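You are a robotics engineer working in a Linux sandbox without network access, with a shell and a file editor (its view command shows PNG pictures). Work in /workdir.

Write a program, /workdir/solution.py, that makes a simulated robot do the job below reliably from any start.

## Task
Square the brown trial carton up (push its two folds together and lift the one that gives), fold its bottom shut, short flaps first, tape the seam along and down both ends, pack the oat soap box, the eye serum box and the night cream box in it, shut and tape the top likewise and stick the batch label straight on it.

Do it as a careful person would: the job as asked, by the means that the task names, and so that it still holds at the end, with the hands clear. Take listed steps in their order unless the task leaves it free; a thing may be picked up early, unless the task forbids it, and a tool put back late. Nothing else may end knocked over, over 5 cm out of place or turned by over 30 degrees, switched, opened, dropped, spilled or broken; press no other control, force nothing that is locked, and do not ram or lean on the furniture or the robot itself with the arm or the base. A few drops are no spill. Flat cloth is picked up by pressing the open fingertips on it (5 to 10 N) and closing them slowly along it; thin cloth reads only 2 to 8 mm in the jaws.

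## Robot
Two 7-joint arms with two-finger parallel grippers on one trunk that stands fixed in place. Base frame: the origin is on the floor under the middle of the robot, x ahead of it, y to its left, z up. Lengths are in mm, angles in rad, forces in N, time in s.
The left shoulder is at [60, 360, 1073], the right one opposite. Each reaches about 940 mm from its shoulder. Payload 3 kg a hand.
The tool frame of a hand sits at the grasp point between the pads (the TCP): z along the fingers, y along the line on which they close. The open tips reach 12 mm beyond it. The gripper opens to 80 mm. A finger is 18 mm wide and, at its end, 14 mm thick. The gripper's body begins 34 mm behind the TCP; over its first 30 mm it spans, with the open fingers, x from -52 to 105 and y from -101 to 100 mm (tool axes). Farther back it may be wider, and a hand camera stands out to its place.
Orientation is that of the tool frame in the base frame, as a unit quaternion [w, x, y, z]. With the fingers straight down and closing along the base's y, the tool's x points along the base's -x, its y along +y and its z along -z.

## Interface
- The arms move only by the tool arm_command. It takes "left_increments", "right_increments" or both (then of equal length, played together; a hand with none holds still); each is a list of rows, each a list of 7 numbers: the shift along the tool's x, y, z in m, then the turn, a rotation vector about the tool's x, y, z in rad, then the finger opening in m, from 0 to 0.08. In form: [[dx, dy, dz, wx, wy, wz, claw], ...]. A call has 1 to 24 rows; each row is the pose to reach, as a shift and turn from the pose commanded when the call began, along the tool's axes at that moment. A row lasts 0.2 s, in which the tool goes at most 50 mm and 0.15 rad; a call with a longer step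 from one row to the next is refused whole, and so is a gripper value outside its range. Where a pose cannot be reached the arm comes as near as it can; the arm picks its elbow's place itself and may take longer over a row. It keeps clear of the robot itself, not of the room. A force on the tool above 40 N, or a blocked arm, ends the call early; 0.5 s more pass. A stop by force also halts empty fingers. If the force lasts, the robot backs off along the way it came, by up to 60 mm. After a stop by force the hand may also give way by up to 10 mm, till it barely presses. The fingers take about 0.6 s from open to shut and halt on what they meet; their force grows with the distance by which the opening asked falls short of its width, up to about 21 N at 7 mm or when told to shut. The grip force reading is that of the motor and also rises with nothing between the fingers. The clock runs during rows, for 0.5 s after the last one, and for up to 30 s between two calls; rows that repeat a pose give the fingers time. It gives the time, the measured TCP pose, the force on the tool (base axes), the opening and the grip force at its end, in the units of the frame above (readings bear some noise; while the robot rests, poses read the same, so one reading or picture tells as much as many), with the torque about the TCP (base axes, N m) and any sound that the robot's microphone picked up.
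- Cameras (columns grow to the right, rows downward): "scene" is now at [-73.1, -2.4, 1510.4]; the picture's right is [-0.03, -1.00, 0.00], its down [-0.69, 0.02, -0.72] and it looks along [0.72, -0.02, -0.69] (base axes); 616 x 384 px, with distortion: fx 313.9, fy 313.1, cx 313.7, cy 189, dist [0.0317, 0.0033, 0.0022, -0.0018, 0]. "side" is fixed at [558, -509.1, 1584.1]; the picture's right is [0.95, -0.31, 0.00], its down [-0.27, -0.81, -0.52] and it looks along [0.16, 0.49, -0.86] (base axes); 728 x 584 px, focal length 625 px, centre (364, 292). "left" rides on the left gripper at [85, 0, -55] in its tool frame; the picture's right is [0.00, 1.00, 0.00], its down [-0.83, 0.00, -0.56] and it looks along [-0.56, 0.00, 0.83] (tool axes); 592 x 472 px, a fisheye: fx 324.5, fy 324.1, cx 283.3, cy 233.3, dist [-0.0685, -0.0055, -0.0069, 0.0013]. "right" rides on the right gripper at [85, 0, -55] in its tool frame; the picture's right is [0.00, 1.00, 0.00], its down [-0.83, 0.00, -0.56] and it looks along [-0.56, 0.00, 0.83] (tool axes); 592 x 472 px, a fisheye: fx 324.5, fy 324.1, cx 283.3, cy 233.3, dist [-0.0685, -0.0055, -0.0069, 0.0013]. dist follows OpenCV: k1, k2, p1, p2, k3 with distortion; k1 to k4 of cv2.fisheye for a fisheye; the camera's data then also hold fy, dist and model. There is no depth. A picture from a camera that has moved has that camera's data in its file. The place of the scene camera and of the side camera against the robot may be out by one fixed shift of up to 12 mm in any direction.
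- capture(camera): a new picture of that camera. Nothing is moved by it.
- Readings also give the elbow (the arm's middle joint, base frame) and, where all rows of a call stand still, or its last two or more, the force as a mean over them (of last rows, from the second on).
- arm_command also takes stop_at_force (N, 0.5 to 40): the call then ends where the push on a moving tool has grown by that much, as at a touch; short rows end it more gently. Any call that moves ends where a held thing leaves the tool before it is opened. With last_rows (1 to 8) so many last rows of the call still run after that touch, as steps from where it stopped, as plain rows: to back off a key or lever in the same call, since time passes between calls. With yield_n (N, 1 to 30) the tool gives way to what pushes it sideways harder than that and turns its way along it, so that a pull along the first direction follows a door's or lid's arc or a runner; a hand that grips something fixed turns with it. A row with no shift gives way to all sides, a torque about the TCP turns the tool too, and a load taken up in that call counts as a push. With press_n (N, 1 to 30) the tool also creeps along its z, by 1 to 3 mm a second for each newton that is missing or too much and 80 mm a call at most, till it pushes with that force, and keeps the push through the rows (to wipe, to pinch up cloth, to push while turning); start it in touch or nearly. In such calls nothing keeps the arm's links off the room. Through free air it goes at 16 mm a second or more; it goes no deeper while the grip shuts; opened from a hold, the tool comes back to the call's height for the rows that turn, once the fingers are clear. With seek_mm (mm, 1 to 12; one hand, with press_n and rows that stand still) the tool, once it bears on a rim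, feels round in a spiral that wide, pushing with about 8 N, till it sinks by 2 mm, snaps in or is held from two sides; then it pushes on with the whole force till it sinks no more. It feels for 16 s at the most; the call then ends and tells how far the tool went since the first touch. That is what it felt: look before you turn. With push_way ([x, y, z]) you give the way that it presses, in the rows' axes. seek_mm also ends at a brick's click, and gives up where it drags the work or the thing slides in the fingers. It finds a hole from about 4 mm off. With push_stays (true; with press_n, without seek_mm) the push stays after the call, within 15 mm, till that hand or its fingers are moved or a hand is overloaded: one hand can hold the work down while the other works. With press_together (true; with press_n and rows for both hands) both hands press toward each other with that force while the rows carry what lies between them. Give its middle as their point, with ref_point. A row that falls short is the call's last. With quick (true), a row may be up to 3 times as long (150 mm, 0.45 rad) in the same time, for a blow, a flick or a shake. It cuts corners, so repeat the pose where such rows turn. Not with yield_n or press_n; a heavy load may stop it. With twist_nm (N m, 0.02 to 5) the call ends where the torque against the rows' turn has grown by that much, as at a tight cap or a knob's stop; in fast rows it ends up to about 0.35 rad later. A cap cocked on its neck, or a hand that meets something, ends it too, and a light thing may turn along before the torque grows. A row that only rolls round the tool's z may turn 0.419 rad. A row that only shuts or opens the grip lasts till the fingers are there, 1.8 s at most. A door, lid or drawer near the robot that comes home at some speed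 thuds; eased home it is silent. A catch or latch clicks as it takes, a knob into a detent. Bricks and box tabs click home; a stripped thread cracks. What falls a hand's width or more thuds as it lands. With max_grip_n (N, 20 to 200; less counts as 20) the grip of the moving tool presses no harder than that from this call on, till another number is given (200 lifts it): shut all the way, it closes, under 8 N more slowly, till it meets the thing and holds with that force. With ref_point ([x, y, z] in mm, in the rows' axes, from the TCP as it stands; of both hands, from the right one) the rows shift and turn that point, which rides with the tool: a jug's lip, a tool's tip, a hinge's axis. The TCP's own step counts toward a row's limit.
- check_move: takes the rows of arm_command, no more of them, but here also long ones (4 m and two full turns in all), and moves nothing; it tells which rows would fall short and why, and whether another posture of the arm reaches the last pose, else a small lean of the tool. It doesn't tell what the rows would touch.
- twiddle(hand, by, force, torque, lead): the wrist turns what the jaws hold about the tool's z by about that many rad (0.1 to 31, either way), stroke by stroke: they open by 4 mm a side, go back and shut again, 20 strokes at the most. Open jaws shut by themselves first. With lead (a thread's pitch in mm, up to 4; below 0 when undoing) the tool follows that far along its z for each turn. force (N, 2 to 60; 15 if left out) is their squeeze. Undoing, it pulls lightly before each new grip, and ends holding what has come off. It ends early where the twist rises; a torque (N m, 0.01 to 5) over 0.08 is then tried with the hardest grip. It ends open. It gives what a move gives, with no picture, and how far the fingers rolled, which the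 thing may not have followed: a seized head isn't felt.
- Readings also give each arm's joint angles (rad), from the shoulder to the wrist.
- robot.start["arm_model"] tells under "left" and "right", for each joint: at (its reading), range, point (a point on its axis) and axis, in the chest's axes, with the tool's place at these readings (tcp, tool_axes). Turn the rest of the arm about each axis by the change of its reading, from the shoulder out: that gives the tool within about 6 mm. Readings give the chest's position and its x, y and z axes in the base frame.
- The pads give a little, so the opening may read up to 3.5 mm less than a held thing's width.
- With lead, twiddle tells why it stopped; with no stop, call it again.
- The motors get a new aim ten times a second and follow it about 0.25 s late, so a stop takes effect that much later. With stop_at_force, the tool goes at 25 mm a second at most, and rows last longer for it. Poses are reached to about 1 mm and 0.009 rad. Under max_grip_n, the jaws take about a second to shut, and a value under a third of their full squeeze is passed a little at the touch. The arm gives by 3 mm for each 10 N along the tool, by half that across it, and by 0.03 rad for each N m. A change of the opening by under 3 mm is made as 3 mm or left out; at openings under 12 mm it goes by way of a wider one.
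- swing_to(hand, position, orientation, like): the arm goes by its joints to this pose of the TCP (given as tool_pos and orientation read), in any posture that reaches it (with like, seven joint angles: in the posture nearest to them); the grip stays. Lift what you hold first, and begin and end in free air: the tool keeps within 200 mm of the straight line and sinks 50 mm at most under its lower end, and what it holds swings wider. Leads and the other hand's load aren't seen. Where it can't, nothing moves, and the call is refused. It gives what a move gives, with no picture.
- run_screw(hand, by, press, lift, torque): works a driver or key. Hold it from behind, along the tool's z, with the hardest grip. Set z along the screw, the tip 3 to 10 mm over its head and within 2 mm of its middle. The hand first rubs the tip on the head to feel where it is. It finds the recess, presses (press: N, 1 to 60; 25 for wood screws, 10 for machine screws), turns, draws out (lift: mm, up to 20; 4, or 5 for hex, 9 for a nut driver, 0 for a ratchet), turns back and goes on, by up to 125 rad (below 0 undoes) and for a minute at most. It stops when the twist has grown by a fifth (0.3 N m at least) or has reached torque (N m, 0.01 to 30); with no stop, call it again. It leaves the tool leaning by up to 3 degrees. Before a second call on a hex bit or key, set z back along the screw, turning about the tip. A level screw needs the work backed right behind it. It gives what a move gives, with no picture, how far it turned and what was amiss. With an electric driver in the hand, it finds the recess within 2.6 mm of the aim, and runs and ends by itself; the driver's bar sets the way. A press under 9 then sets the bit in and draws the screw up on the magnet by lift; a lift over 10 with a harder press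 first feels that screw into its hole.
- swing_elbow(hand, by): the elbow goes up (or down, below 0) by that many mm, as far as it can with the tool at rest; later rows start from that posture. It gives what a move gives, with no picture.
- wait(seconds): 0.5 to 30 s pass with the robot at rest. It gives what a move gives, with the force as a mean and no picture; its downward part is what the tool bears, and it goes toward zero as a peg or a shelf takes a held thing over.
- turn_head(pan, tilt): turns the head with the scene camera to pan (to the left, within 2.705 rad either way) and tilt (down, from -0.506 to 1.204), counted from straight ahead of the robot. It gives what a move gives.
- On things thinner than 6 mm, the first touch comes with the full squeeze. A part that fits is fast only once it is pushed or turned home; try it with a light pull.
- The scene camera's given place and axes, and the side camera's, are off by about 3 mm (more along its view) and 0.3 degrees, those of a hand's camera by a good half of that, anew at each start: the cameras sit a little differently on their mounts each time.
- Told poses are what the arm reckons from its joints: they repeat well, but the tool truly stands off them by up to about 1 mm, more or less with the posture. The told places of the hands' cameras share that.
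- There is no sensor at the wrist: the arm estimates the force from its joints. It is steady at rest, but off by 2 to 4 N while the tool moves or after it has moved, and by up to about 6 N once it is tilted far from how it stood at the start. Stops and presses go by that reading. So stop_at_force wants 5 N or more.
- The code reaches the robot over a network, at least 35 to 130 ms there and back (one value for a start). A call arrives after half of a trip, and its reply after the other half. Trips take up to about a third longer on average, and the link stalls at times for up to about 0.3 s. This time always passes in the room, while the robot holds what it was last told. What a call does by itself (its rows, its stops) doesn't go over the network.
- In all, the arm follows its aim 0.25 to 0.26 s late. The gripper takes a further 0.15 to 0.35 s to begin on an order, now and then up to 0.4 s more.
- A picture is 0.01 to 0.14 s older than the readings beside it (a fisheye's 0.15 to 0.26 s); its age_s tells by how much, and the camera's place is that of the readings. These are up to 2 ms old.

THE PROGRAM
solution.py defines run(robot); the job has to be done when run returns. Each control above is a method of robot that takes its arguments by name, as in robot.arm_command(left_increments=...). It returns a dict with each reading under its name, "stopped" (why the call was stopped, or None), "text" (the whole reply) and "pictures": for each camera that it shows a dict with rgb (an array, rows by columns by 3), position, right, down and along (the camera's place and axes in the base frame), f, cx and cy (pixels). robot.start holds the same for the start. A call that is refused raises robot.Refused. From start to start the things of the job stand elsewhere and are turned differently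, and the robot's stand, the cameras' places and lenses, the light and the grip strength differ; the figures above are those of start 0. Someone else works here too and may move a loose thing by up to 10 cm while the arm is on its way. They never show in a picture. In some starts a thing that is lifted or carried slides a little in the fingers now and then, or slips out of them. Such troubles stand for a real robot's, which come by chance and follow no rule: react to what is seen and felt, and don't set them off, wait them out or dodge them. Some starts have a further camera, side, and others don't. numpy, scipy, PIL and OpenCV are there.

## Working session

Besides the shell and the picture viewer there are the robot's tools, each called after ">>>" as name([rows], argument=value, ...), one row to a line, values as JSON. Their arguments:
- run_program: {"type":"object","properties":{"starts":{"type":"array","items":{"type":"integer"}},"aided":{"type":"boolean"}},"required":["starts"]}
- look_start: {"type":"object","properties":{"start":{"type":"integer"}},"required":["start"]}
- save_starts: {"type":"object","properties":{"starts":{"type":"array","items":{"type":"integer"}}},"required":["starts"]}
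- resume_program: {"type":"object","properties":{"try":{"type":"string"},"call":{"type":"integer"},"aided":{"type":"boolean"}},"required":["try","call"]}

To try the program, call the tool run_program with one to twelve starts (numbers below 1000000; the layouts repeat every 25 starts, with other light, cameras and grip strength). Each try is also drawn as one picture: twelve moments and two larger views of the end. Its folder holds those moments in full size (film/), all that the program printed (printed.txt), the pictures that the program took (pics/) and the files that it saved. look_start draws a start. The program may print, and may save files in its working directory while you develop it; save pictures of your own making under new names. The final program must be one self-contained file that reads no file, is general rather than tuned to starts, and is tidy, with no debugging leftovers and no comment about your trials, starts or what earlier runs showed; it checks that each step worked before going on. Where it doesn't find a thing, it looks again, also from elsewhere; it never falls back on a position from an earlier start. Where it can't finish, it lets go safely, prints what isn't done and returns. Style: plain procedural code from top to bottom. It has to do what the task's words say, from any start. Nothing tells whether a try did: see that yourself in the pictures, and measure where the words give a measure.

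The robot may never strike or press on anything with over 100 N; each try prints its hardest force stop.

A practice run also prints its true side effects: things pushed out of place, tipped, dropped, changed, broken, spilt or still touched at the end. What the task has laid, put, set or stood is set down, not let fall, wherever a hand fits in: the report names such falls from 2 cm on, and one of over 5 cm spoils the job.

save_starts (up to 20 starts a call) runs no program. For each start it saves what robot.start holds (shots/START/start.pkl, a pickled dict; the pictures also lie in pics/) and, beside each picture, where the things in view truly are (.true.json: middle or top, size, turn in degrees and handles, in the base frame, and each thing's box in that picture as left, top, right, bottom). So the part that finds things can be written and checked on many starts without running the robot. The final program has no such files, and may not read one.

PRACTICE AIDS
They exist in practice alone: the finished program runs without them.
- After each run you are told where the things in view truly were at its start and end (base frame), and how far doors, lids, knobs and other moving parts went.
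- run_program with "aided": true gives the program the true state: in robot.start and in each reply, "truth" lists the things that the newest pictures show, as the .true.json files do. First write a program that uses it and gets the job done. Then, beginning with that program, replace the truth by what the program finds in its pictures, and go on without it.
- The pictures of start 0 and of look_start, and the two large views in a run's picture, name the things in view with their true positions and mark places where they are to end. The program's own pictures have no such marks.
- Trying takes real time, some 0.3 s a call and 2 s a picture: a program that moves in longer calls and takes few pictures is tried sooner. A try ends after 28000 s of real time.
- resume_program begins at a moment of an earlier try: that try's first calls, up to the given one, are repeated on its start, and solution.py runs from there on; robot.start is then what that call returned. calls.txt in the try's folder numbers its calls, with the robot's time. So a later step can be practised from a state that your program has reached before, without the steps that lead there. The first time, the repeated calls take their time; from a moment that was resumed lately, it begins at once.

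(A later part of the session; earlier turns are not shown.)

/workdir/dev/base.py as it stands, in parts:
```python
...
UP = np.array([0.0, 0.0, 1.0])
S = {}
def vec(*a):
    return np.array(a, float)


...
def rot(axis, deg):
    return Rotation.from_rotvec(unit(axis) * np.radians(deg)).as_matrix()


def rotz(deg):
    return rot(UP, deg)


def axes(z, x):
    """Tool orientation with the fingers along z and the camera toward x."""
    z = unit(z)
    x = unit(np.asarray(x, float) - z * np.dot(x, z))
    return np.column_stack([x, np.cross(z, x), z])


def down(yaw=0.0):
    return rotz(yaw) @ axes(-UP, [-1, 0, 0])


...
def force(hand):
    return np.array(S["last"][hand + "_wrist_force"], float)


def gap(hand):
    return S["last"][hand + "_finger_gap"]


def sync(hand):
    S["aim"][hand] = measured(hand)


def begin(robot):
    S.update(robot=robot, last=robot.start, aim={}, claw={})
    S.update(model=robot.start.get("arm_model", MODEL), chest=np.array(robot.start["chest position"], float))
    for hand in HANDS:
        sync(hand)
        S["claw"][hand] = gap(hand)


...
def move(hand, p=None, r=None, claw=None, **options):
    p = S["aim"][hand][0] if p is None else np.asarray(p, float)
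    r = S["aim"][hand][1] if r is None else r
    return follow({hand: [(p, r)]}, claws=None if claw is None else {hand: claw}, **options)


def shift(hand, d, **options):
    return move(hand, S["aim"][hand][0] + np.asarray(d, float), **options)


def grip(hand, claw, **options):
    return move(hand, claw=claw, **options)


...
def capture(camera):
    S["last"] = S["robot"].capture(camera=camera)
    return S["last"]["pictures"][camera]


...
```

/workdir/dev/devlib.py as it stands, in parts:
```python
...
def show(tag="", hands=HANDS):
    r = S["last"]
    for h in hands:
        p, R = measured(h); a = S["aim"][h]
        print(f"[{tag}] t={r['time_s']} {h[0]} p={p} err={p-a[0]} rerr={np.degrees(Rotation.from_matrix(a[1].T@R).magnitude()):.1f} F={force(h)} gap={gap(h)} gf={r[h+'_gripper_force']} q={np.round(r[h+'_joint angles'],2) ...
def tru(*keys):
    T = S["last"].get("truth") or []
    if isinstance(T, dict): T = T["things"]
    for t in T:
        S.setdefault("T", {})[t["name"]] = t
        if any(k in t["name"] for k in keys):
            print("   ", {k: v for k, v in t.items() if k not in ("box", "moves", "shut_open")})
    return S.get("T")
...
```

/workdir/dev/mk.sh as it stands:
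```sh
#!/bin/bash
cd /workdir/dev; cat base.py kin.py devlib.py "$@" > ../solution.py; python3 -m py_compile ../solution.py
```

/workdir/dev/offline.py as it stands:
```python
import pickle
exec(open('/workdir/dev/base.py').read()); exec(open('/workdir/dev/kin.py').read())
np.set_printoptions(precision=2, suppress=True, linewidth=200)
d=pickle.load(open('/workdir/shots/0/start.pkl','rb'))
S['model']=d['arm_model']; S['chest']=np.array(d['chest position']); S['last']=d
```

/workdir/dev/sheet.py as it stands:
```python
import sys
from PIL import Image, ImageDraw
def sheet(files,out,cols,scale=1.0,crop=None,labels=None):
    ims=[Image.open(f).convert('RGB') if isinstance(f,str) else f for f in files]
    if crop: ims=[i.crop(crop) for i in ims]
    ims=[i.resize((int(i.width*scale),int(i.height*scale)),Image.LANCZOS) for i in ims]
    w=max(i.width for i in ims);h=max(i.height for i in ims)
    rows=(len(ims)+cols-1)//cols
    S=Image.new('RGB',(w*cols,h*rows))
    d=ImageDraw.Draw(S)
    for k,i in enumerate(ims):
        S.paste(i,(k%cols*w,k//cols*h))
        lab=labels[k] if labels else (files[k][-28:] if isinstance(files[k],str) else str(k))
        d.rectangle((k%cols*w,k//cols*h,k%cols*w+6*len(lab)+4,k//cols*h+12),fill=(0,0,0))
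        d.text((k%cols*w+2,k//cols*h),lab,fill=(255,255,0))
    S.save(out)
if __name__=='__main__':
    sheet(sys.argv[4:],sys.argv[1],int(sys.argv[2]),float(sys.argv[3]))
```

```bash
cd /workdir/dev; ls ../runs/004_start0/pics/*.png; python3 - <<'E'
from sheet import sheet
import glob
f=[x for x in sorted(glob.glob('../runs/004_start0/pics/*_left.png')) if '000_' not in x]
sheet(f[:4],'/tmp/a.png',2,1.6)
f=[x for x in sorted(glob.glob('../runs/004_start0/pics/*_side.png')) if '000_' not in x]
sheet([f[0]],'/tmp/b.png',1,3,crop=(150,0,450,200))
E
```

```text
../runs/004_start0/pics/000_left.png
../runs/004_start0/pics/000_right.png
../runs/004_start0/pics/000_scene.png
../runs/004_start0/pics/000_side.png
../runs/004_start0/pics/002_left.png
../runs/004_start0/pics/005_left.png
../runs/004_start0/pics/007_left.png
../runs/004_start0/pics/014_left.png
../runs/004_start0/pics/016_left.png
../runs/004_start0/pics/017_side.png
../runs/004_start0/pics/020_scene.png
../runs/004_start0/pics/022_scene.png
../runs/004_start0/pics/024_right.png
../runs/004_start0/pics/025_side.png
```

View /tmp/a.png

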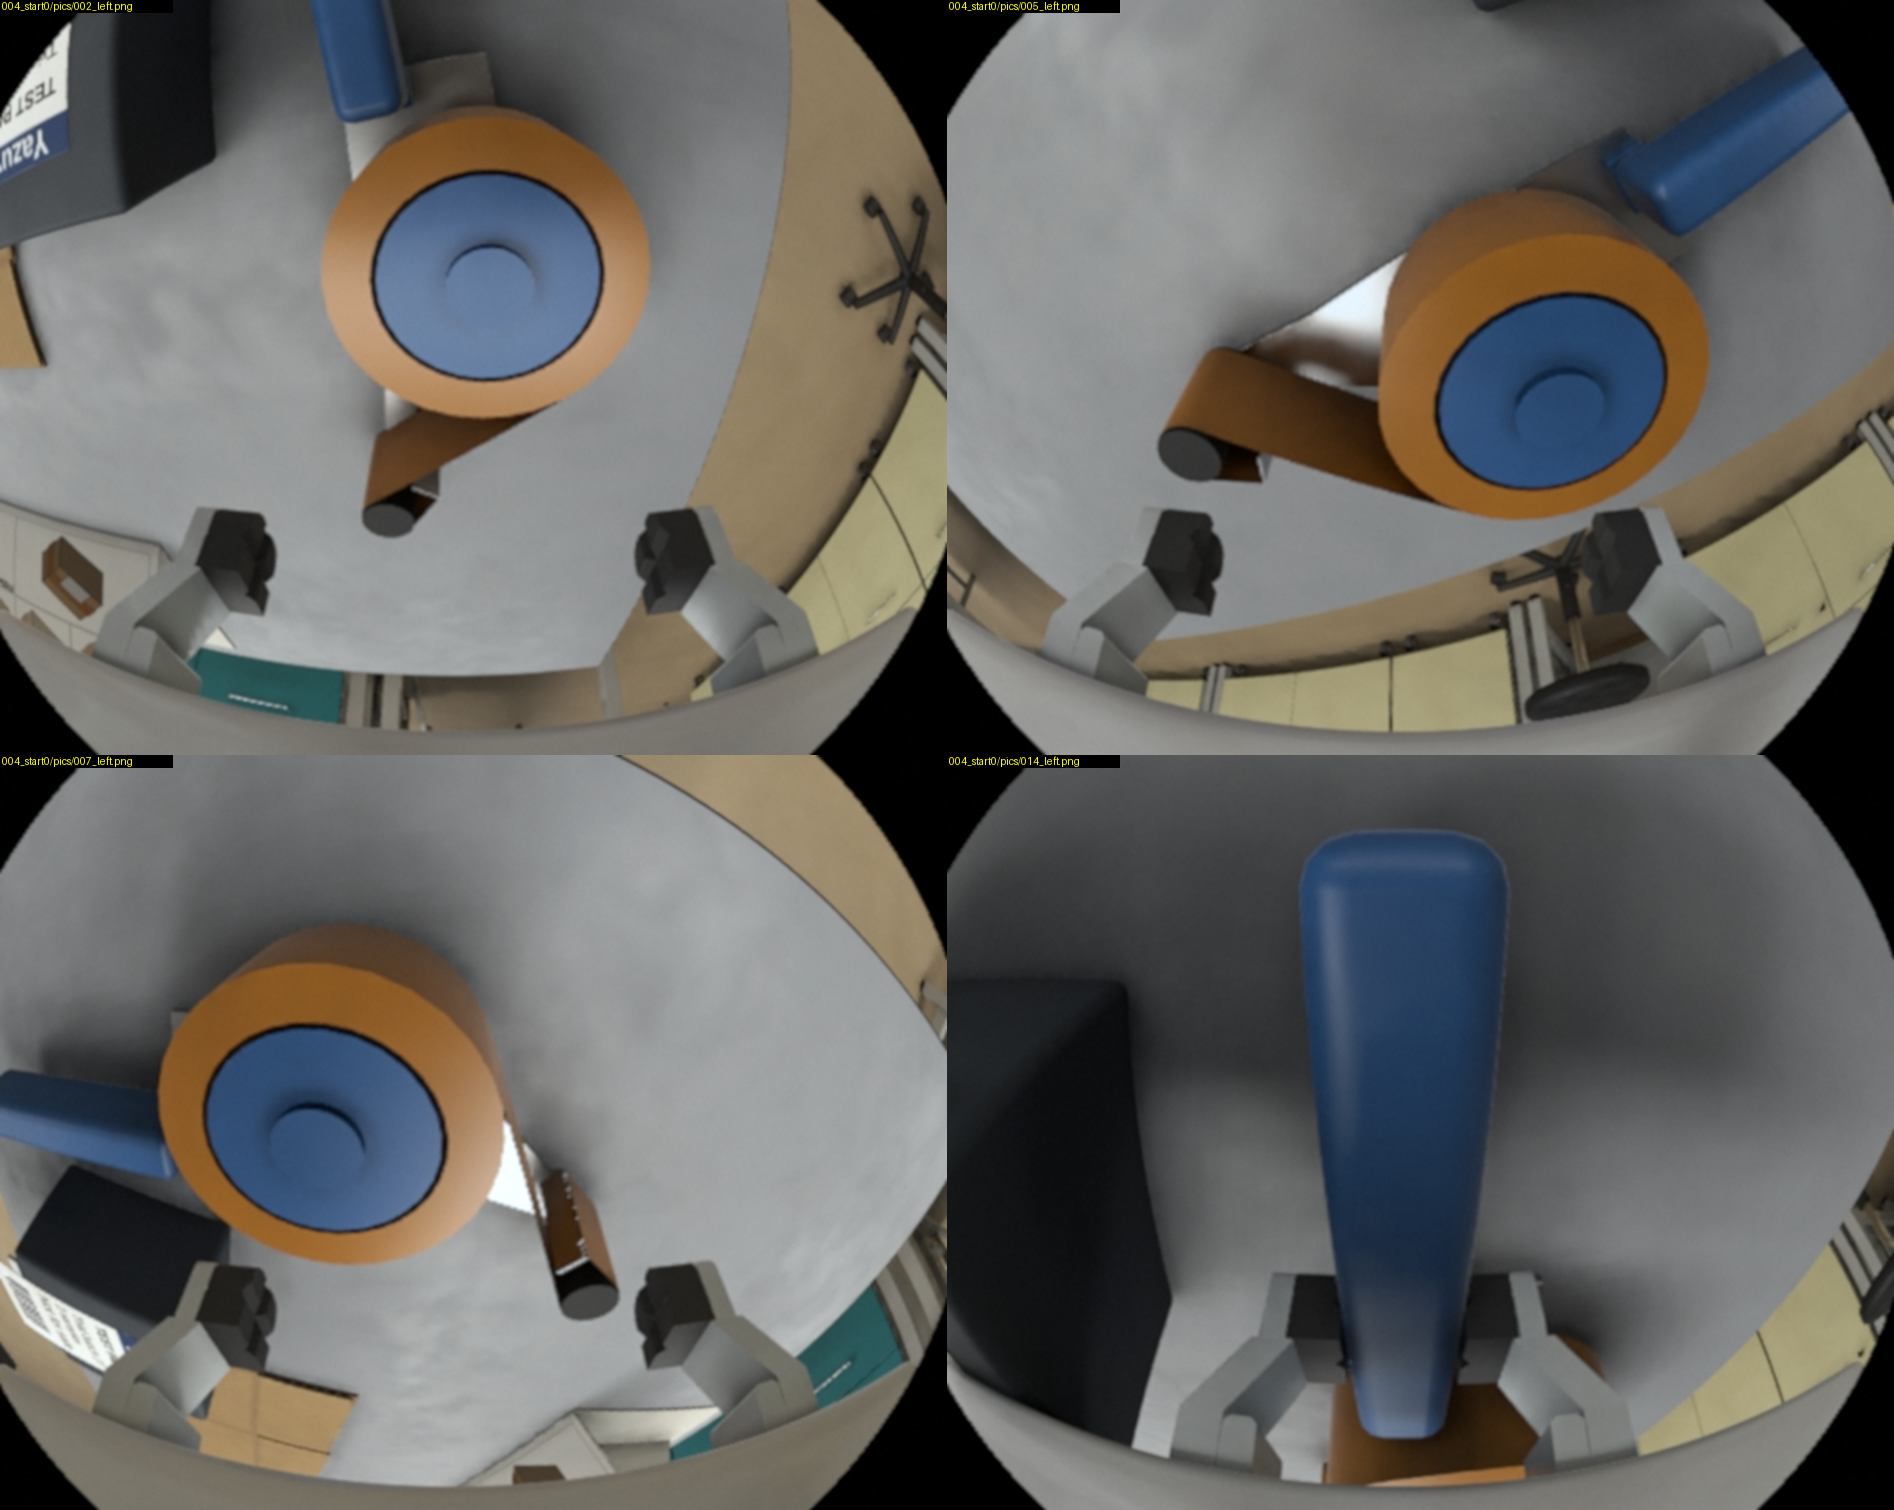

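```bash
cd /workdir/dev; cat > cam.py <<'E'


def project(pic, points):
    """Pixel places (column, row) of points given in the base frame."""
    d = np.asarray(points, float) - pic["position"]
    x, y, z = d @ pic["right"], d @ pic["down"], d @ pic["along"]
    k = pic.get("dist", np.zeros(5))
    if pic.get("model") == "fisheye":
        r = np.maximum(np.hypot(x, y), 1e-9)
        a = np.minimum(np.arctan2(r, z), 1.45)
        scale = a * (1 + k[0] * a**2 + k[1] * a**4 + k[2] * a**6 + k[3] * a**8) / r
        u, v = x * scale, y * scale
    else:
        z = np.maximum(z, 1e-3)
        x, y = np.clip(x / z, -3, 3), np.clip(y / z, -3, 3)
        r2 = x * x + y * y
        scale = 1 + k[0] * r2 + k[1] * r2**2 + k[4] * r2**3
        u = x * scale + 2 * k[2] * x * y + k[3] * (r2 + 2 * x * x)
        v = y * scale + k[2] * (r2 + 2 * y * y) + 2 * k[3] * x * y
    return np.stack([pic["f"] * u + pic["cx"], pic.get("fy", pic["f"]) * v + pic["cy"]], -1)


def rays(pic, pixels):
    """Unit directions, in the base frame, in which pixels look."""
    pixels = np.asarray(pixels, float)
    u, v = (pixels[..., 0] - pic["cx"]) / pic["f"], (pixels[..., 1] - pic["cy"]) / pic.get("fy", pic["f"])
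    k = pic.get("dist", np.zeros(5))
    if pic.get("model") == "fisheye":
        r = np.maximum(np.hypot(u, v), 1e-9)
        a = r.copy()
        for _ in range(12):
            a = np.minimum(r / (1 + k[0] * a**2 + k[1] * a**4 + k[2] * a**6 + k[3] * a**8), 1.45)
        x, y, z = u / r * np.sin(a), v / r * np.sin(a), np.cos(a)
    else:
        x, y, z = u.copy(), v.copy(), np.ones_like(u)
        for _ in range(12):
            r2 = x * x + y * y
            scale = 1 + k[0] * r2 + k[1] * r2**2 + k[4] * r2**3
            x, y = ((u - 2 * k[2] * x * y - k[3] * (r2 + 2 * x * x)) / scale,
                    (v - k[2] * (r2 + 2 * y * y) - 2 * k[3] * x * y) / scale)
    d = x[..., None] * pic["right"] + y[..., None] * pic["down"] + z[..., None] * pic["along"]
    return d / np.linalg.norm(d, axis=-1, keepdims=True)


def on_plane(pic, pixels, point, normal=UP):
    """Where the lines of sight of pixels meet a plane."""
    d = rays(pic, pixels)
    return pic["position"] + d * (np.dot(np.asarray(point) - pic["position"], normal) / (d @ normal))[..., None]


def sample(pic, points, image=None):
    """The picture's values at a grid of points in the base frame; zero outside it."""
    at = project(pic, points).astype(np.float32)
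    return cv2.remap(pic["rgb"] if image is None else image, at[..., 0], at[..., 1], cv2.INTER_LINEAR)


def grid(origin, across, along, us, vs):
    """Points origin + u * across + v * along, with v growing by rows and u by columns."""
    return np.asarray(origin, float) + np.asarray(us)[None, :, None] * across + np.asarray(vs)[:, None, None] * along
E
cat >> offline.py <<'E'
exec(open('/workdir/dev/cam.py').read())
import json,glob
from PIL import Image, ImageDraw
from sheet import sheet
def load(path):
    path=path.replace('.png','')
    p=json.load(open(path+'.json'))
    for k in ('position','right','down','along','dist'):
        if k in p: p[k]=np.array(p[k],float)
    p['rgb']=np.array(Image.open(path+'.png').convert('RGB'))
    return p
def ortho(p,origin,U,V,ur,vr,res=0.4,tick=20):
    us=np.arange(ur[0],ur[1],res*np.sign(ur[1]-ur[0]));vs=np.arange(vr[0],vr[1],res*np.sign(vr[1]-vr[0]))
    im=Image.fromarray(sample(p,grid(origin,np.array(U,float),np.array(V,float),us,vs)))
    d=ImageDraw.Draw(im,'RGBA')
    for u in range(int(np.ceil(min(ur)/tick))*tick,int(max(ur)),tick):
        x=abs(u-ur[0])/res; d.line((x,0,x,im.height),fill=(0,255,0,60)); d.text((x+2,im.height-12),str(u),fill=(255,255,0))
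    for v in range(int(np.ceil(min(vr)/tick))*tick,int(max(vr)),tick):
        y=abs(v-vr[0])/res; d.line((0,y,im.width,y),fill=(0,255,0,60)); d.text((0,y),str(v),fill=(255,255,0))
    return im
def pics(run,cam=''):
    return [x for x in sorted(glob.glob(f'/workdir/runs/{run}*/pics/*{cam}.png')) if '/000_' not in x]
E
sed -i 's/cat base.py kin.py/cat base.py kin.py cam.py/' mk.sh
python3 - <<'E'
exec(open('offline.py').read())
U=rotz(10)@[1,0,0];V=rotz(10)@[0,1,0]
ims=[]
P=[load(f) for f in pics('004','left')]
ims.append(ortho(P[0],[764,469,784],U,V,(-60,170),(80,-80),0.27))
ims.append(ortho(P[1],[764,469,784],U,V,(-60,170),(80,-80),0.27))
ims.append(ortho(P[2],[764,469,784],U,V,(-60,170),(80,-80),0.27))
ims.append(ortho(load(pics('003','left')[1]),[764,469,779],U,V,(-170,60),(80,-80),0.27))
sheet(ims,'/tmp/a.png',2)
E
```

```text
(no output)
```

View /tmp/a.png

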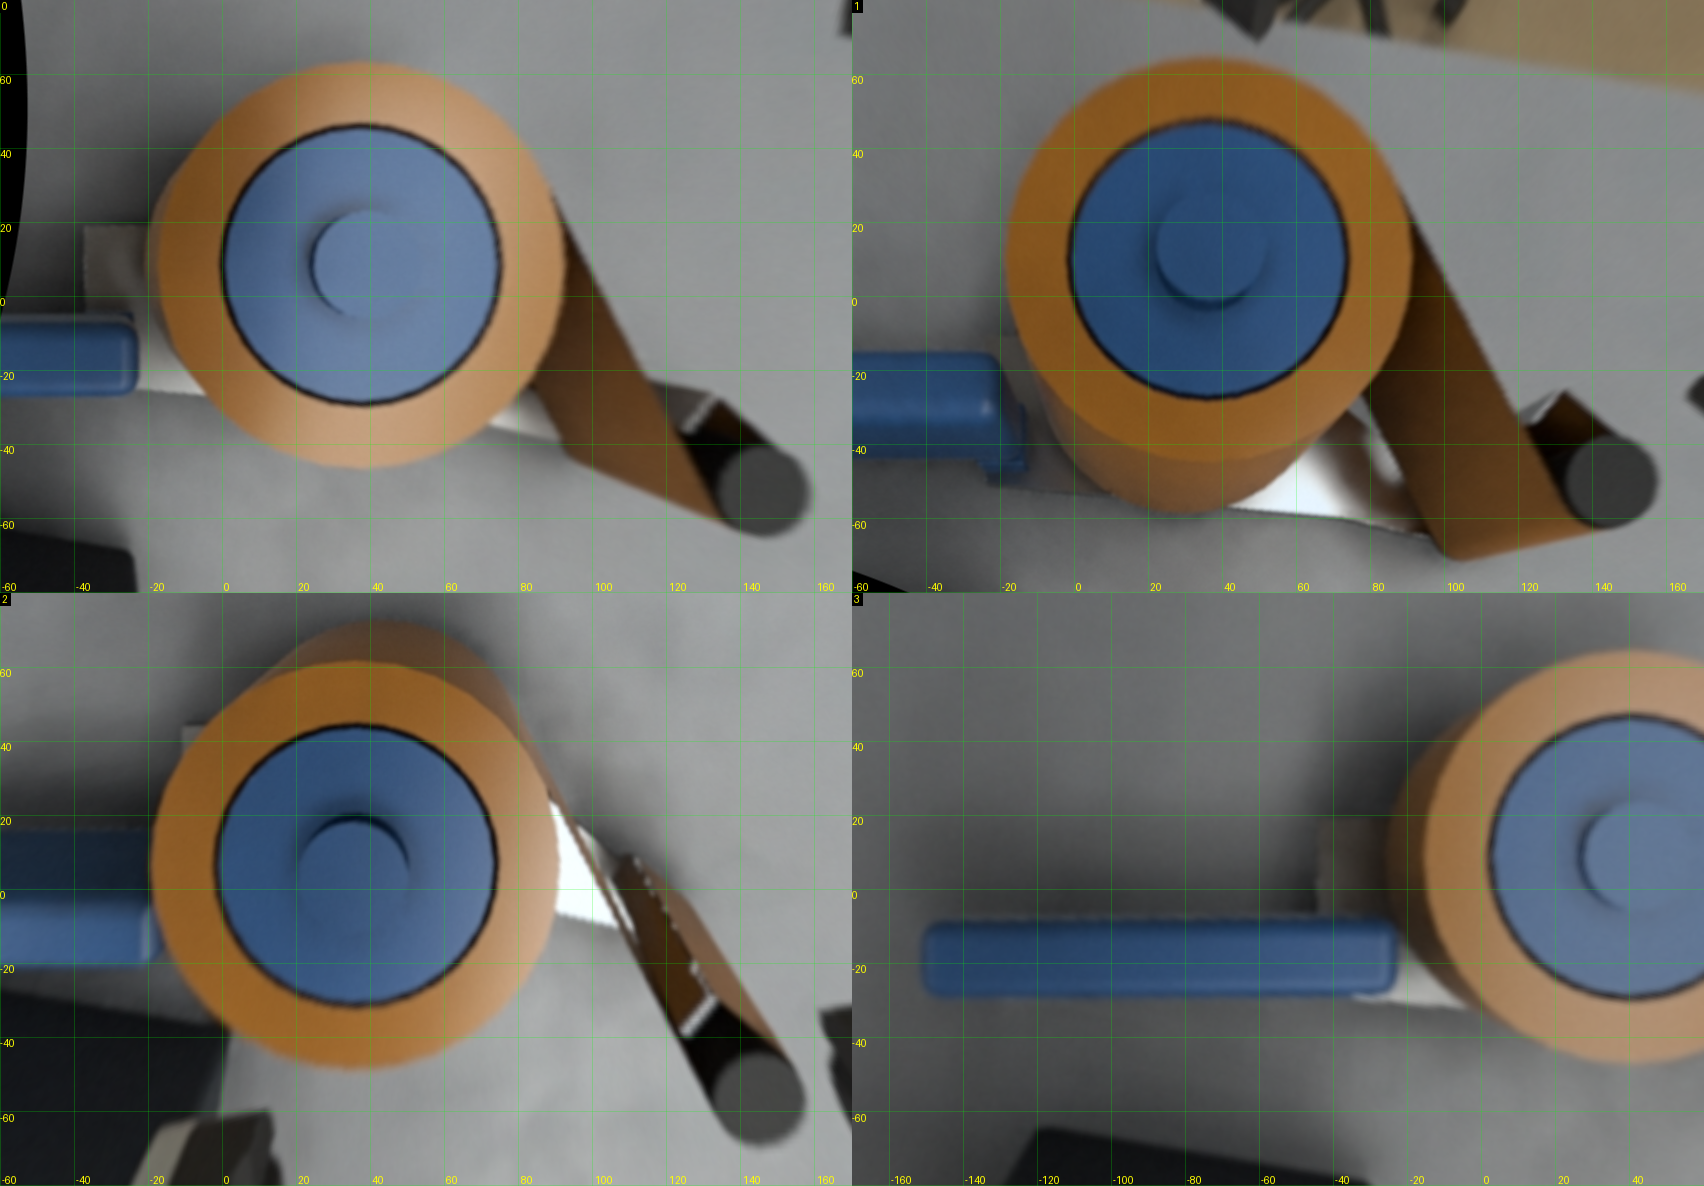

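```bash
cd /workdir/dev
cat > e1.py <<'E'
def run(robot):
    begin(robot)
    move("left", [700, 441, 900], down(10), claw=60)
    move("left", [700, 441, 773], step=20); show("at", ["left"])
    grip("left", 0); show("grip", ["left"])
    for n in (40, 70, 200):
        grip("left", 40)
        grip("left", 0, max_grip_n=n); S["last"]=robot.wait(seconds=1); show(f"grip{n}", ["left"])
    grip("left", 60)
    move("left", [700, 441, 900])
    # open the carton
    move("left", [735, 300, 900], down(0), claw=0)
    move("left", [735, 232, 900], down(90))
    move("left", [735, 228, 744], step=10); show("stop", ["left"])
    move("right", [735, -175, 900], down(-90), claw=0)
    move("right", [735, -170, 744.5], step=10); show("at", ["right"])
    move("right", [735, -150, 744.5], stop_at_force=6); show("touch"); capture("side"); tru("wall")
    for a in (10, 20, 30, 45, 60):
        r = 150 + 9 - 3
        move("right", [735, -5 - 9 - 147*np.cos(np.radians(a)), 743 + 150*np.sin(np.radians(a))], step=5, stop_at_force=20); show(f"a{a}"); capture("side"); tru("right wall")
E
./mk.sh e1.py
```

```text
(no output)
```

>>> run_program(starts=[0], aided=true)

```text
start 0: the program ran to its end; ended at 48 s after 31 calls; force stops 0; side effects: tc label feed is still touched; tc label is still touched; picture: runs/005_start0/film.png
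truly, at the start (base frame, mm): brown trial carton middle [735.0, 105.0, 732.0], turned -90.0 degrees; oat soap box middle [609.0, -346.0, 745.0], turned 164.0 degrees; brown trial carton inside top [690.0, 105.0, 808.0], turned -90.0 degrees; eye serum box middle [826.0, -206.0, 747.0], turned -142.0 degrees; night cream box middle [751.0, -374.0, 750.0], turned -60.0 degrees; batch label middle [675.0, 315.0, 805.0], turned -90.0 degrees; label feeder middle [701.0, 315.0, 767.0], turned -90.0 degrees; brown trial carton left bottom flap middle [650.0, 140.0, 738.0], turned to 0.0 degrees (shut 90.0, open 0.0); brown trial carton left wall middle [735.0, 140.0, 738.0], turned to 2.0 degrees (shut 90.0, open 0.0); brown trial carton front bottom flap middle [646.0, 105.0, 732.0], turned to 0.0 degrees (shut 90.0, open 0.0); blue tape gun middle [764.0, 469.0, 759.0], turned 10.0 degrees; brown trial carton left top flap middle [820.0, 140.0, 738.0], turned to 0.0 degrees (shut 90.0, open 0.0); brown trial carton right bottom flap middle [650.0, -80.0, 734.0], turned to -0.0 degrees (shut 90.0, open 0.0); brown trial carton back bottom flap middle [646.0, -45.0, 741.0], turned to 0.0 degrees (shut 90.0, open 0.0); brown trial carton front top flap middle [824.0, 105.0, 732.0], turned to 0.0 degrees (shut 90.0, open 0.0); brown trial carton right wall middle [735.0, -80.0, 734.0], turned to 2.0 degrees (shut 90.0, open 0.0)
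truly, at the end (base frame, mm): brown trial carton middle [735.0, 119.0, 732.0], turned -90.0 degrees; oat soap box middle [609.0, -346.0, 745.0], turned 164.0 degrees; brown trial carton inside top [690.0, 119.0, 808.0], turned -90.0 degrees; eye serum box middle [826.0, -206.0, 747.0], turned -142.0 degrees; night cream box middle [751.0, -374.0, 750.0], turned -60.0 degrees; batch label middle [675.0, 315.0, 805.0], turned -90.0 degrees; brown trial carton left wall middle [735.0, 154.0, 738.0], turned to 2.0 degrees (shut 90.0, open 0.0); label feeder middle [701.0, 315.0, 767.0], turned -90.0 degrees; brown trial carton left top flap middle [820.0, 154.0, 738.0], turned to 0.0 degrees (shut 90.0, open 0.0); brown trial carton left bottom flap middle [650.0, 154.0, 738.0], turned to 0.0 degrees (shut 90.0, open 0.0); brown trial carton right wall middle [735.0, -66.0, 734.0], turned to 2.0 degrees (shut 90.0, open 0.0); brown trial carton front top flap middle [824.0, 119.0, 732.0], turned to 0.0 degrees (shut 90.0, open 0.0); brown trial carton back wall middle [735.0, -31.0, 741.0], turned to 178.0 degrees (shut 90.0, open 0.0); brown trial carton front bottom flap middle [646.0, 119.0, 732.0], turned to 0.0 degrees (shut 90.0, open 0.0); brown trial carton right top flap middle [820.0, -66.0, 734.0], turned to -0.0 degrees (shut 90.0, open 0.0); brown trial carton right bottom flap middle [650.0, -66.0, 734.0], turned to -0.0 degrees (shut 90.0, open 0.0)
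truly, parts that move: brown trial carton left bottom flap turns from 90 (shut) to 0 (open) degrees: 0 at the start, 0 to 0 on the way, 0 at the end; brown trial carton left wall turns from 90 (shut) to 0 (open) degrees: 2 at the start, 2 to 2 on the way, 2 at the end; brown trial carton front bottom flap turns from 90 (shut) to 0 (open) degrees: 0 at the start, 0 to 0 on the way, 0 at the end; brown trial carton left top flap turns from 90 (shut) to 0 (open) degrees: 0 at the start, 0 to 0 on the way, 0 at the end; brown trial carton right bottom flap turns from 90 (shut) to 0 (open) degrees: -0 at the start, -0 to -0 on the way, -0 at the end; brown trial carton back bottom flap turns from 90 (shut) to 0 (open) degrees: 0 at the start, 0 to 0 on the way, 0 at the end; brown trial carton front top flap turns from 90 (shut) to 0 (open) degrees: 0 at the start, 0 to 0 on the way, 0 at the end; brown trial carton right wall turns from 90 (shut) to 0 (open) degrees: 2 at the start, 2 to 2 on the way, 2 at the end
.86] stop=None
    {'name': 'brown trial carton left wall', 'centre': [735.0, 154.0, 738.0], 'axis': [-1.0, 0.0, 0.0], 'pivot': [735.0, 79.0, 739.0], 'now': 2.0}
    {'name': 'brown trial carton back wall', 'centre': [735.0, -31.0, 741.0], 'axis': [-1.0, 0.0, 0.0], 'pivot': [735.0, -141.0, 739.0], 'now': 178.0}
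[a10] t=39.9 l p=[736.5 228.7 759.8] err=[ 1.5  0.7 15.8] rerr=1.6 F=[-14.    4.4  33.1] gap=0.0 gf=14.8 q=[0.38, 0.89, -0.21, 1.59, 0.22, 0.68, 1.65] stop=None
[a10] t=39.9 r p=[ 735.5 -159.6  769.5] err=[ 0.5 -0.8  0.5] rerr=0.0 F=[-0.9  0.4 -0.3] gap=0.0 gf=17.1 q=[0.3, 0.9, -0.01, 1.51, 0.02, 0.74, 1.85] stop=None
[a20] t=41.8 l p=[736.5 228.7 759.8] err=[ 1.5  0.7 15.8] rerr=1.6 F=[-13.8   4.4  33.1] gap=0.0 gf=14.4 q=[0.38, 0.89, -0.21, 1.59, 0.22, 0.68, 1.65] stop=None
[a20] t=41.8 r p=[ 735.2 -152.9  795.2] err=[ 0.2 -0.8  0.9] rerr=0.0 F=[0.7 0.9 1. ] gap=0.0 gf=17.0 q=[0.31, 0.85, -0.02, 1.52, 0.02, 0.77, 1.86] stop=None
    {'name': 'brown trial carton right wall', 'centre': [735.0, -66.0, 734.0], 'axis': [-1.0, 0.0, 0.0], 'pivot': [735.0, 9.0, 733.0], 'now': 2.0}
[a30] t=43.7 l p=[736.6 228.7 759.8] err=[ 1.6  0.7 15.8] rerr=1.6 F=[-13.7   4.3  32.9] gap=0.0 gf=14.9 q=[0.38, 0.89, -0.21, 1.59, 0.22, 0.68, 1.65] stop=None
[a30] t=43.7 r p=[ 735.  -141.9  818.6] err=[ 0.  -0.6  0.6] rerr=0.0 F=[-0.2 -0.3  0.9] gap=0.0 gf=16.5 q=[0.33, 0.82, -0.02, 1.51, 0.02, 0.81, 1.87] stop=None
    {'name': 'brown trial carton right wall', 'centre': [735.0, -66.0, 734.0], 'axis': [-1.0, 0.0, 0.0], 'pivot': [735.0, 9.0, 733.0], 'now': 2.0}
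[a45] t=45.9 l p=[736.6 228.7 759.8] err=[ 1.6  0.7 15.8] rerr=1.6 F=[-13.5   4.1  33.1] gap=0.0 gf=14.9 q=[0.38, 0.89, -0.21, 1.59, 0.22, 0.68, 1.65] stop=None
[a45] t=45.9 r p=[ 734.9 -118.2  849.7] err=[-0.1 -0.3  0.6] rerr=0.0 F=[0.5 0.6 1.2] gap=0.0 gf=16.8 q=[0.34, 0.78, 0.01, 1.48, -0.01, 0.88, 1.92] stop=None
    {'name': 'brown trial carton right wall', 'centre': [735.0, -66.0, 734.0], 'axis': [-1.0, 0.0, 0.0], 'pivot': [735.0, 9.0, 733.0], 'now': 2.0}
[a60] t=48.2 l p=[736.6 228.7 759.8] err=[ 1.6  0.7 15.8] rerr=1.6 F=[-13.6   4.3  32.8] gap=0.0 gf=14.4 q=[0.38, 0.89, -0.21, 1.59, 0.22, 0.68, 1.65] stop=None
[a60] t=48.2 r p=[735.2 -87.9 873.4] err=[ 0.2 -0.4  0.5] rerr=0.0 F=[ 0.1 -1.5  0.2] gap=0.0 gf=17.0 q=[0.37, 0.78, 0.01, 1.41, -0.01, 0.95, 1.96] stop=None
    {'name': 'brown trial carton right wall', 'centre': [735.0, -66.0, 734.0], 'axis': [-1.0, 0.0, 0.0], 'pivot': [735.0, 9.0, 733.0], 'now': 2.0}
```

```bash
cd /workdir/dev; head -12 ../runs/005_start0/printed.txt | cut -c1-170; python3 - <<'E'
exec(open('offline.py').read())
f=pics('005','side'); sheet(f[:1],'/tmp/a.png',1,1.5)
E
```

```text
[at] t=3.9 l p=[700.4 440.8 773.3] err=[ 0.4 -0.2  0.3] rerr=0.1 F=[ 0.6 -0.7  0.9] gap=60.0 gf=0.1 q=[-0.08, 0.74, -0.04, 1.81, 0.05, 0.6, 0.02] stop=None
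[grip] t=5.5 l p=[700.2 441.  772.9] err=[ 0.2  0.  -0.1] rerr=0.2 F=[ 0.5 -0.5  1. ] gap=21.9 gf=20.9 q=[-0.08, 0.74, -0.04, 1.81, 0.05, 0.6, 0.01] stop=None
[grip40] t=9.6 l p=[700.2 440.9 772.9] err=[ 0.2 -0.1 -0.1] rerr=0.2 F=[ 0.9 -0.9  0.8] gap=21.9 gf=21.3 q=[-0.08, 0.74, -0.04, 1.81, 0.05, 0.6, 0.01] stop=None
[grip70] t=13.3 l p=[700.2 441.  773. ] err=[0.2 0.  0. ] rerr=0.2 F=[ 1.1 -0.6  0.6] gap=21.9 gf=20.8 q=[-0.08, 0.74, -0.04, 1.81, 0.05, 0.59, 0.01] stop=None
[grip200] t=17.4 l p=[700.2 440.9 773. ] err=[ 0.2 -0.1  0. ] rerr=0.2 F=[ 0.  -0.4  0.8] gap=21.9 gf=20.7 q=[-0.08, 0.74, -0.04, 1.81, 0.05, 0.59, 0.01] stop=None
[stop] t=29.0 l p=[736.4 228.6 759.8] err=[ 1.4  0.6 15.8] rerr=1.4 F=[-13.3   4.7  32.7] gap=0.0 gf=15.2 q=[0.38, 0.89, -0.21, 1.59, 0.22, 0.68, 1.65] stop=None
[at] t=36.7 r p=[ 735.  -170.6  744.8] err=[ 0.  -0.6  0.3] rerr=0.0 F=[ 0.2 -0.9  1.5] gap=0.0 gf=16.8 q=[0.28, 0.94, -0.01, 1.5, 0.01, 0.7, 1.84] stop=None
[touch] t=38.1 l p=[736.5 228.7 759.8] err=[ 1.5  0.7 15.8] rerr=1.5 F=[-13.9   3.9  33.2] gap=0.0 gf=14.6 q=[0.38, 0.89, -0.21, 1.59, 0.22, 0.68, 1.65] stop=None
[touch] t=38.1 r p=[ 735.  -150.5  744.9] err=[ 0.  -0.5  0.4] rerr=0.0 F=[ 1.1 -1.6 -1. ] gap=0.0 gf=16.8 q=[0.31, 0.96, -0.01, 1.47, 0.01, 0.72, 1.86] stop=None
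    {'name': 'brown trial carton left wall', 'centre': [735.0, 154.0, 738.0], 'axis': [-1.0, 0.0, 0.0], 'pivot': [735.0, 79.0, 739.0], 'now': 2.0}
    {'name': 'brown trial carton back wall', 'centre': [735.0, -31.0, 741.0], 'axis': [-1.0, 0.0, 0.0], 'pivot': [735.0, -141.0, 739.0], 'now': 178.0}
[a10] t=39.9 l p=[736.5 228.7 759.8] err=[ 1.5  0.7 15.8] rerr=1.6 F=[-14.    4.4  33.1] gap=0.0 gf=14.8 q=[0.38, 0.89, -0.21, 1.59, 0.22, 0.68, 1.65] stop=None
```

View /tmp/a.png

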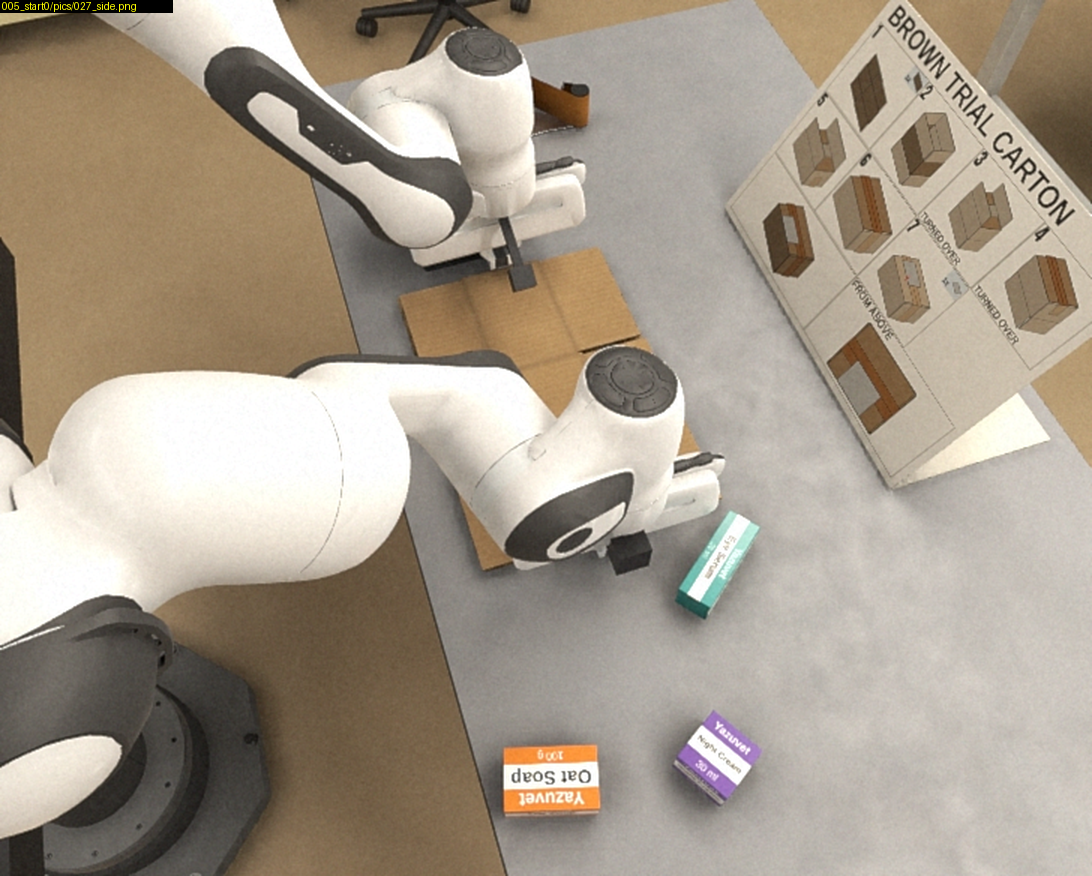

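```bash
cd /workdir/dev
python3 - <<'E'
s=open('devlib.py').read()
s=s.replace('''        print(f"[{tag}] t={r['time_s']} {h[0]} p={p} err={p-a[0]} rerr={np.degrees(Rotation.from_matrix(a[1].T@R).magnitude()):.1f} F={force(h)} gap={gap(h)} gf={r[h+'_gripper_force']} q={np.round(r[h+'_joint angles'],2).tolist()} stop={r['stopped']}")''',
'''        print(f"[{tag}] {r['time_s']} {h[0]} {p} e{p-a[0]} F{force(h)} g{gap(h)}" + (f" STOP {r['stopped'][:75]}" if r['stopped'] else ""))''')
s+='''
def ang(tag=""):
    T = S["last"].get("truth") or []
    d = {t["name"].replace("brown trial carton", "").strip(): t for t in T}
    short = lambda n: "".join(w[0] for w in n.split()[:2])
    print("   ", tag, " ".join(f"{short(n)}={t['now']:.0f}" for n, t in sorted(d.items()) if "now" in t), *[f"| {n or 'C'} {t.get('centre', t.get('top'))} y{t['yaw']:.0f} t{t.get('tilt')}" for n, t in d.items() if n in ("", "inside")])
def lean(az, tilt, roll=0.0):
    """Fingers tilted from straight down toward azimuth az; roll 0: camera on the upper side."""
    h = rotz(az) @ vec(1, 0, 0)
    z = h * np.sin(np.radians(tilt)) - UP * np.cos(np.radians(tilt))
    x = h * np.cos(np.radians(tilt)) + UP * np.sin(np.radians(tilt))
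    return axes(z, x) @ rot(UP, roll)
def pause(t=0.5):
    S["last"] = S["robot"].wait(seconds=t)
'''
open('devlib.py','w').write(s)
E
cat > e1.py <<'E'
def run(robot):
    begin(robot)
    move("left", [735, 60, 900], down(0), claw=80)
    move("left", [735, 60, 765], step=30)
    move("left", [735, 60, 745], stop_at_force=5); show("touch", ["left"])
    shift("left", [-40, -60, 0], step=10, press_n=6); sync("left"); show("drag", ["left"])
    shift("left", [0, 0, 120]); capture("side"); ang()
    T = tru(); c = np.array(T["brown trial carton inside"]["top"]) + [45, 0, 0]
    x, y = c[:2]
    RL = lean(-90, 35)
    RR = lean(90, 15)
    move("left", [x, y + 140, 900], down(0), claw=0)
    move("left", [x, y + 140, 900], RL)
    move("left", [x, y + 130, 765], step=30)
    move("left", [x, y + 130, 735], stop_at_force=5); show("table", ["left"])
    shift("left", [0, 0, 1.5]); shift("left", [0, -8, 0], step=5); show("stop", ["left"])
    move("right", [x-50, y - 260 - 25, 900], down(0), claw=0)
    move("right", [x, y - 260 - 25, 900], RR)
    move("right", [x, y - 260 - 25, 765], step=30)
    move("right", [x, y - 260 - 25, 735], stop_at_force=5); show("table", ["right"])
    shift("right", [0, 0, 1.5])
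    shift("right", [0, 45, 0], stop_at_force=6); show("touch"); capture("side"); ang()
    p0 = S["aim"]["right"][0]
    for a in (5, 10, 20, 30):
        way = RR.T @ vec(0, 1, 0)
        p = S["aim"]["right"][0].copy(); p[2] = p0[2] + 150 * np.sin(np.radians(a))
        move("right", p, step=2, press_n=6, push_way=[float(v) for v in way]); sync("right"); show(f"a{a}"); capture("side"); ang()
E
./mk.sh e1.py
```

```text
(no output)
```

>>> run_program(starts=[2], aided=true)

```text
start 2: the program ran to its end; ended at 40 s after 27 calls; force stops 1, the hardest at 169 N; side effects: none; picture: runs/006_start2/film.png
truly, at the start (base frame, mm): brown trial carton middle [735.0, 105.0, 732.0], turned -90.0 degrees; oat soap box middle [617.0, -418.0, 745.0], turned -3.0 degrees; brown trial carton inside top [690.0, 105.0, 808.0], turned -90.0 degrees; eye serum box middle [833.0, -316.0, 747.0], turned 118.0 degrees; night cream box middle [730.0, -294.0, 750.0], turned 59.0 degrees; batch label middle [675.0, 315.0, 805.0], turned -90.0 degrees; brown trial carton left bottom flap middle [650.0, 140.0, 738.0], turned to 0.0 degrees (shut 90.0, open 0.0); brown trial carton front bottom flap middle [646.0, 105.0, 732.0], turned to 0.0 degrees (shut 90.0, open 0.0); label feeder middle [701.0, 315.0, 767.0], turned -90.0 degrees; brown trial carton left wall middle [735.0, 140.0, 738.0], turned to 2.0 degrees (shut 90.0, open 0.0); brown trial carton back bottom flap middle [646.0, -45.0, 741.0], turned to 0.0 degrees (shut 90.0, open 0.0); brown trial carton right bottom flap middle [650.0, -80.0, 734.0], turned to -0.0 degrees (shut 90.0, open 0.0); brown trial carton back wall middle [735.0, -45.0, 741.0], turned to 178.0 degrees (shut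 90.0, open 0.0); brown trial carton left top flap middle [820.0, 140.0, 738.0], turned to 0.0 degrees (shut 90.0, open 0.0); brown trial carton front top flap middle [824.0, 105.0, 732.0], turned to 0.0 degrees (shut 90.0, open 0.0)
truly, at the end (base frame, mm): oat soap box middle [617.0, -418.0, 745.0], turned -3.0 degrees; brown trial carton inside top [657.0, 90.0, 808.0], turned -90.0 degrees; eye serum box middle [833.0, -316.0, 747.0], turned 118.0 degrees; night cream box middle [730.0, -294.0, 750.0], turned 59.0 degrees; batch label middle [675.0, 315.0, 805.0], turned -90.0 degrees; brown trial carton left wall middle [702.0, 126.0, 738.0], turned to 2.0 degrees (shut 90.0, open 0.0); brown trial carton back wall middle [702.0, -59.0, 741.0], turned to 178.0 degrees (shut 90.0, open 0.0); brown trial carton left bottom flap middle [617.0, 125.0, 738.0], turned to 0.0 degrees (shut 90.0, open 0.0); brown trial carton left top flap middle [787.0, 126.0, 738.0], turned to 0.0 degrees (shut 90.0, open 0.0); brown trial carton right bottom flap middle [617.0, -95.0, 734.0], turned to -0.0 degrees (shut 90.0, open 0.0); brown trial carton back top flap middle [791.0, -59.0, 741.0], turned to 0.0 degrees (shut 90.0, open 0.0); brown trial carton back bottom flap middle [613.0, -60.0, 741.0], turned to 0.0 degrees (shut 90.0, open 0.0); label feeder middle [701.0, 315.0, 767.0], turned -90.0 degrees; brown trial carton front bottom flap middle [613.0, 90.0, 732.0], turned to 0.0 degrees (shut 90.0, open 0.0); brown trial carton front top flap middle [791.0, 91.0, 732.0], turned to 0.0 degrees (shut 90.0, open 0.0); blue tape gun middle [764.0, 469.0, 759.0], turned 10.0 degrees
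truly, parts that move: brown trial carton left bottom flap turns from 90 (shut) to 0 (open) degrees: 0 at the start, 0 to 0 on the way, 0 at the end; brown trial carton front bottom flap turns from 90 (shut) to 0 (open) degrees: 0 at the start, 0 to 0 on the way, 0 at the end; brown trial carton left wall turns from 90 (shut) to 0 (open) degrees: 2 at the start, 2 to 2 on the way, 2 at the end; brown trial carton back bottom flap turns from 90 (shut) to 0 (open) degrees: 0 at the start, 0 to 0 on the way, 0 at the end; brown trial carton right bottom flap turns from 90 (shut) to 0 (open) degrees: -0 at the start, -0 to -0 on the way, -0 at the end; brown trial carton back wall turns from 90 (shut) to 0 (open) degrees: 178 at the start, 178 to 178 on the way, 178 at the end; brown trial carton left top flap turns from 90 (shut) to 0 (open) degrees: 0 at the start, 0 to 0 on the way, 0 at the end; brown trial carton front top flap turns from 90 (shut) to 0 (open) degrees: 0 at the start, 0 to 0 on the way, 0 at the end
[touch] 5.1 l [735.4  60.5 755.5] e[0. 0. 0.] F[-0.4  0.   0.4] g80.1 STOP stopped in row 1 (left hand): the force on the tool changed by as much as w
[drag] 7.3 l [697.4   0.6 754.9] e[0. 0. 0.] F[1.8 3.6 6.9] g79.5
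     bb=0 bt=0 bw=178 fb=0 ft=0 lb=0 lt=0 lw=2 rb=-0 | C [703.0, 55.0, 732.0] y-90 t0 | inside [658.0, 55.0, 808.0] y-90 tNone
[table] 16.0 l [701.5 187.1 797.2] e[0. 0. 0.] F[-1.1 -0.7  0.7] g0.0 STOP stopped in row 1 (left hand): the force on the tool changed by as much as w
[stop] 17.7 l [701.8 179.1 799.2] e[0.3 0.  0.5] F[-0.8 -0.5 -0.5] g0.0
[table] 26.2 r [ 703.5 -230.   744.3] e[0. 0. 0.] F[ 0.3  0.1 -0.8] g0.0 STOP stopped in row 1 (right hand): the force on the tool changed by as much as 
[touch] 29.4 l [701.7 179.3 799. ] e[0.2 0.2 0.3] F[-0.4 -1.5 -1.3] g0.0
[touch] 29.4 r [ 703.8 -185.3  746.1] e[ 0.3 -0.3  0.3] F[ 0.5 -1.5 -0.9] g0.0
     bb=0 bt=0 bw=178 fb=0 ft=0 lb=0 lt=0 lw=2 rb=-0 | inside [657.0, 86.0, 808.0] y-90 tNone
[a5] 31.4 l [701.8 179.3 798.9] e[0.3 0.2 0.2] F[-0.7 -1.5 -1.1] g0.0
[a5] 31.4 r [ 702.7 -177.2  759.1] e[0. 0. 0.] F[-0.4 -1.5 -0.1] g0.0
     bb=0 bt=0 bw=178 fb=0 ft=0 lb=0 lt=0 lw=2 rb=-0 | inside [657.0, 90.0, 808.0] y-90 tNone
[a10] 33.5 l [701.8 179.3 798.9] e[0.3 0.2 0.2] F[-0.7 -1.6 -1. ] g0.0
[a10] 33.5 r [ 703.2 -163.1  771.8] e[0. 0. 0.] F[-1.  -0.6 -1.1] g0.0
     bb=0 bt=0 bw=178 fb=0 ft=0 lb=0 lt=0 lw=2 rb=-0 | inside [657.0, 90.0, 808.0] y-90 tNone
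[a20] 36.8 l [701.8 179.3 798.9] e[0.3 0.2 0.2] F[-0.7 -1.7 -1.2] g0.0
[a20] 36.8 r [ 703.6 -140.6  796.6] e[0. 0. 0.] F[-1.8 -1.6  0. ] g0.0
     bb=0 bt=0 bw=178 fb=0 ft=0 lb=0 lt=0 lw=2 rb=-0 | inside [657.0, 90.0, 808.0] y-90 tNone
[a30] 40.0 l [701.8 179.2 798.9] e[0.3 0.1 0.2] F[-0.6 -1.7 -1.1] g0.0
[a30] 40.0 r [ 702.9 -115.8  821.4] e[0. 0. 0.] F[-0.6 -0.7 -1.2] g0.0
     bb=0 bt=0 bw=178 fb=0 ft=0 lb=0 lt=0 lw=2 rb=-0 | inside [657.0, 90.0, 808.0] y-90 tNone
```

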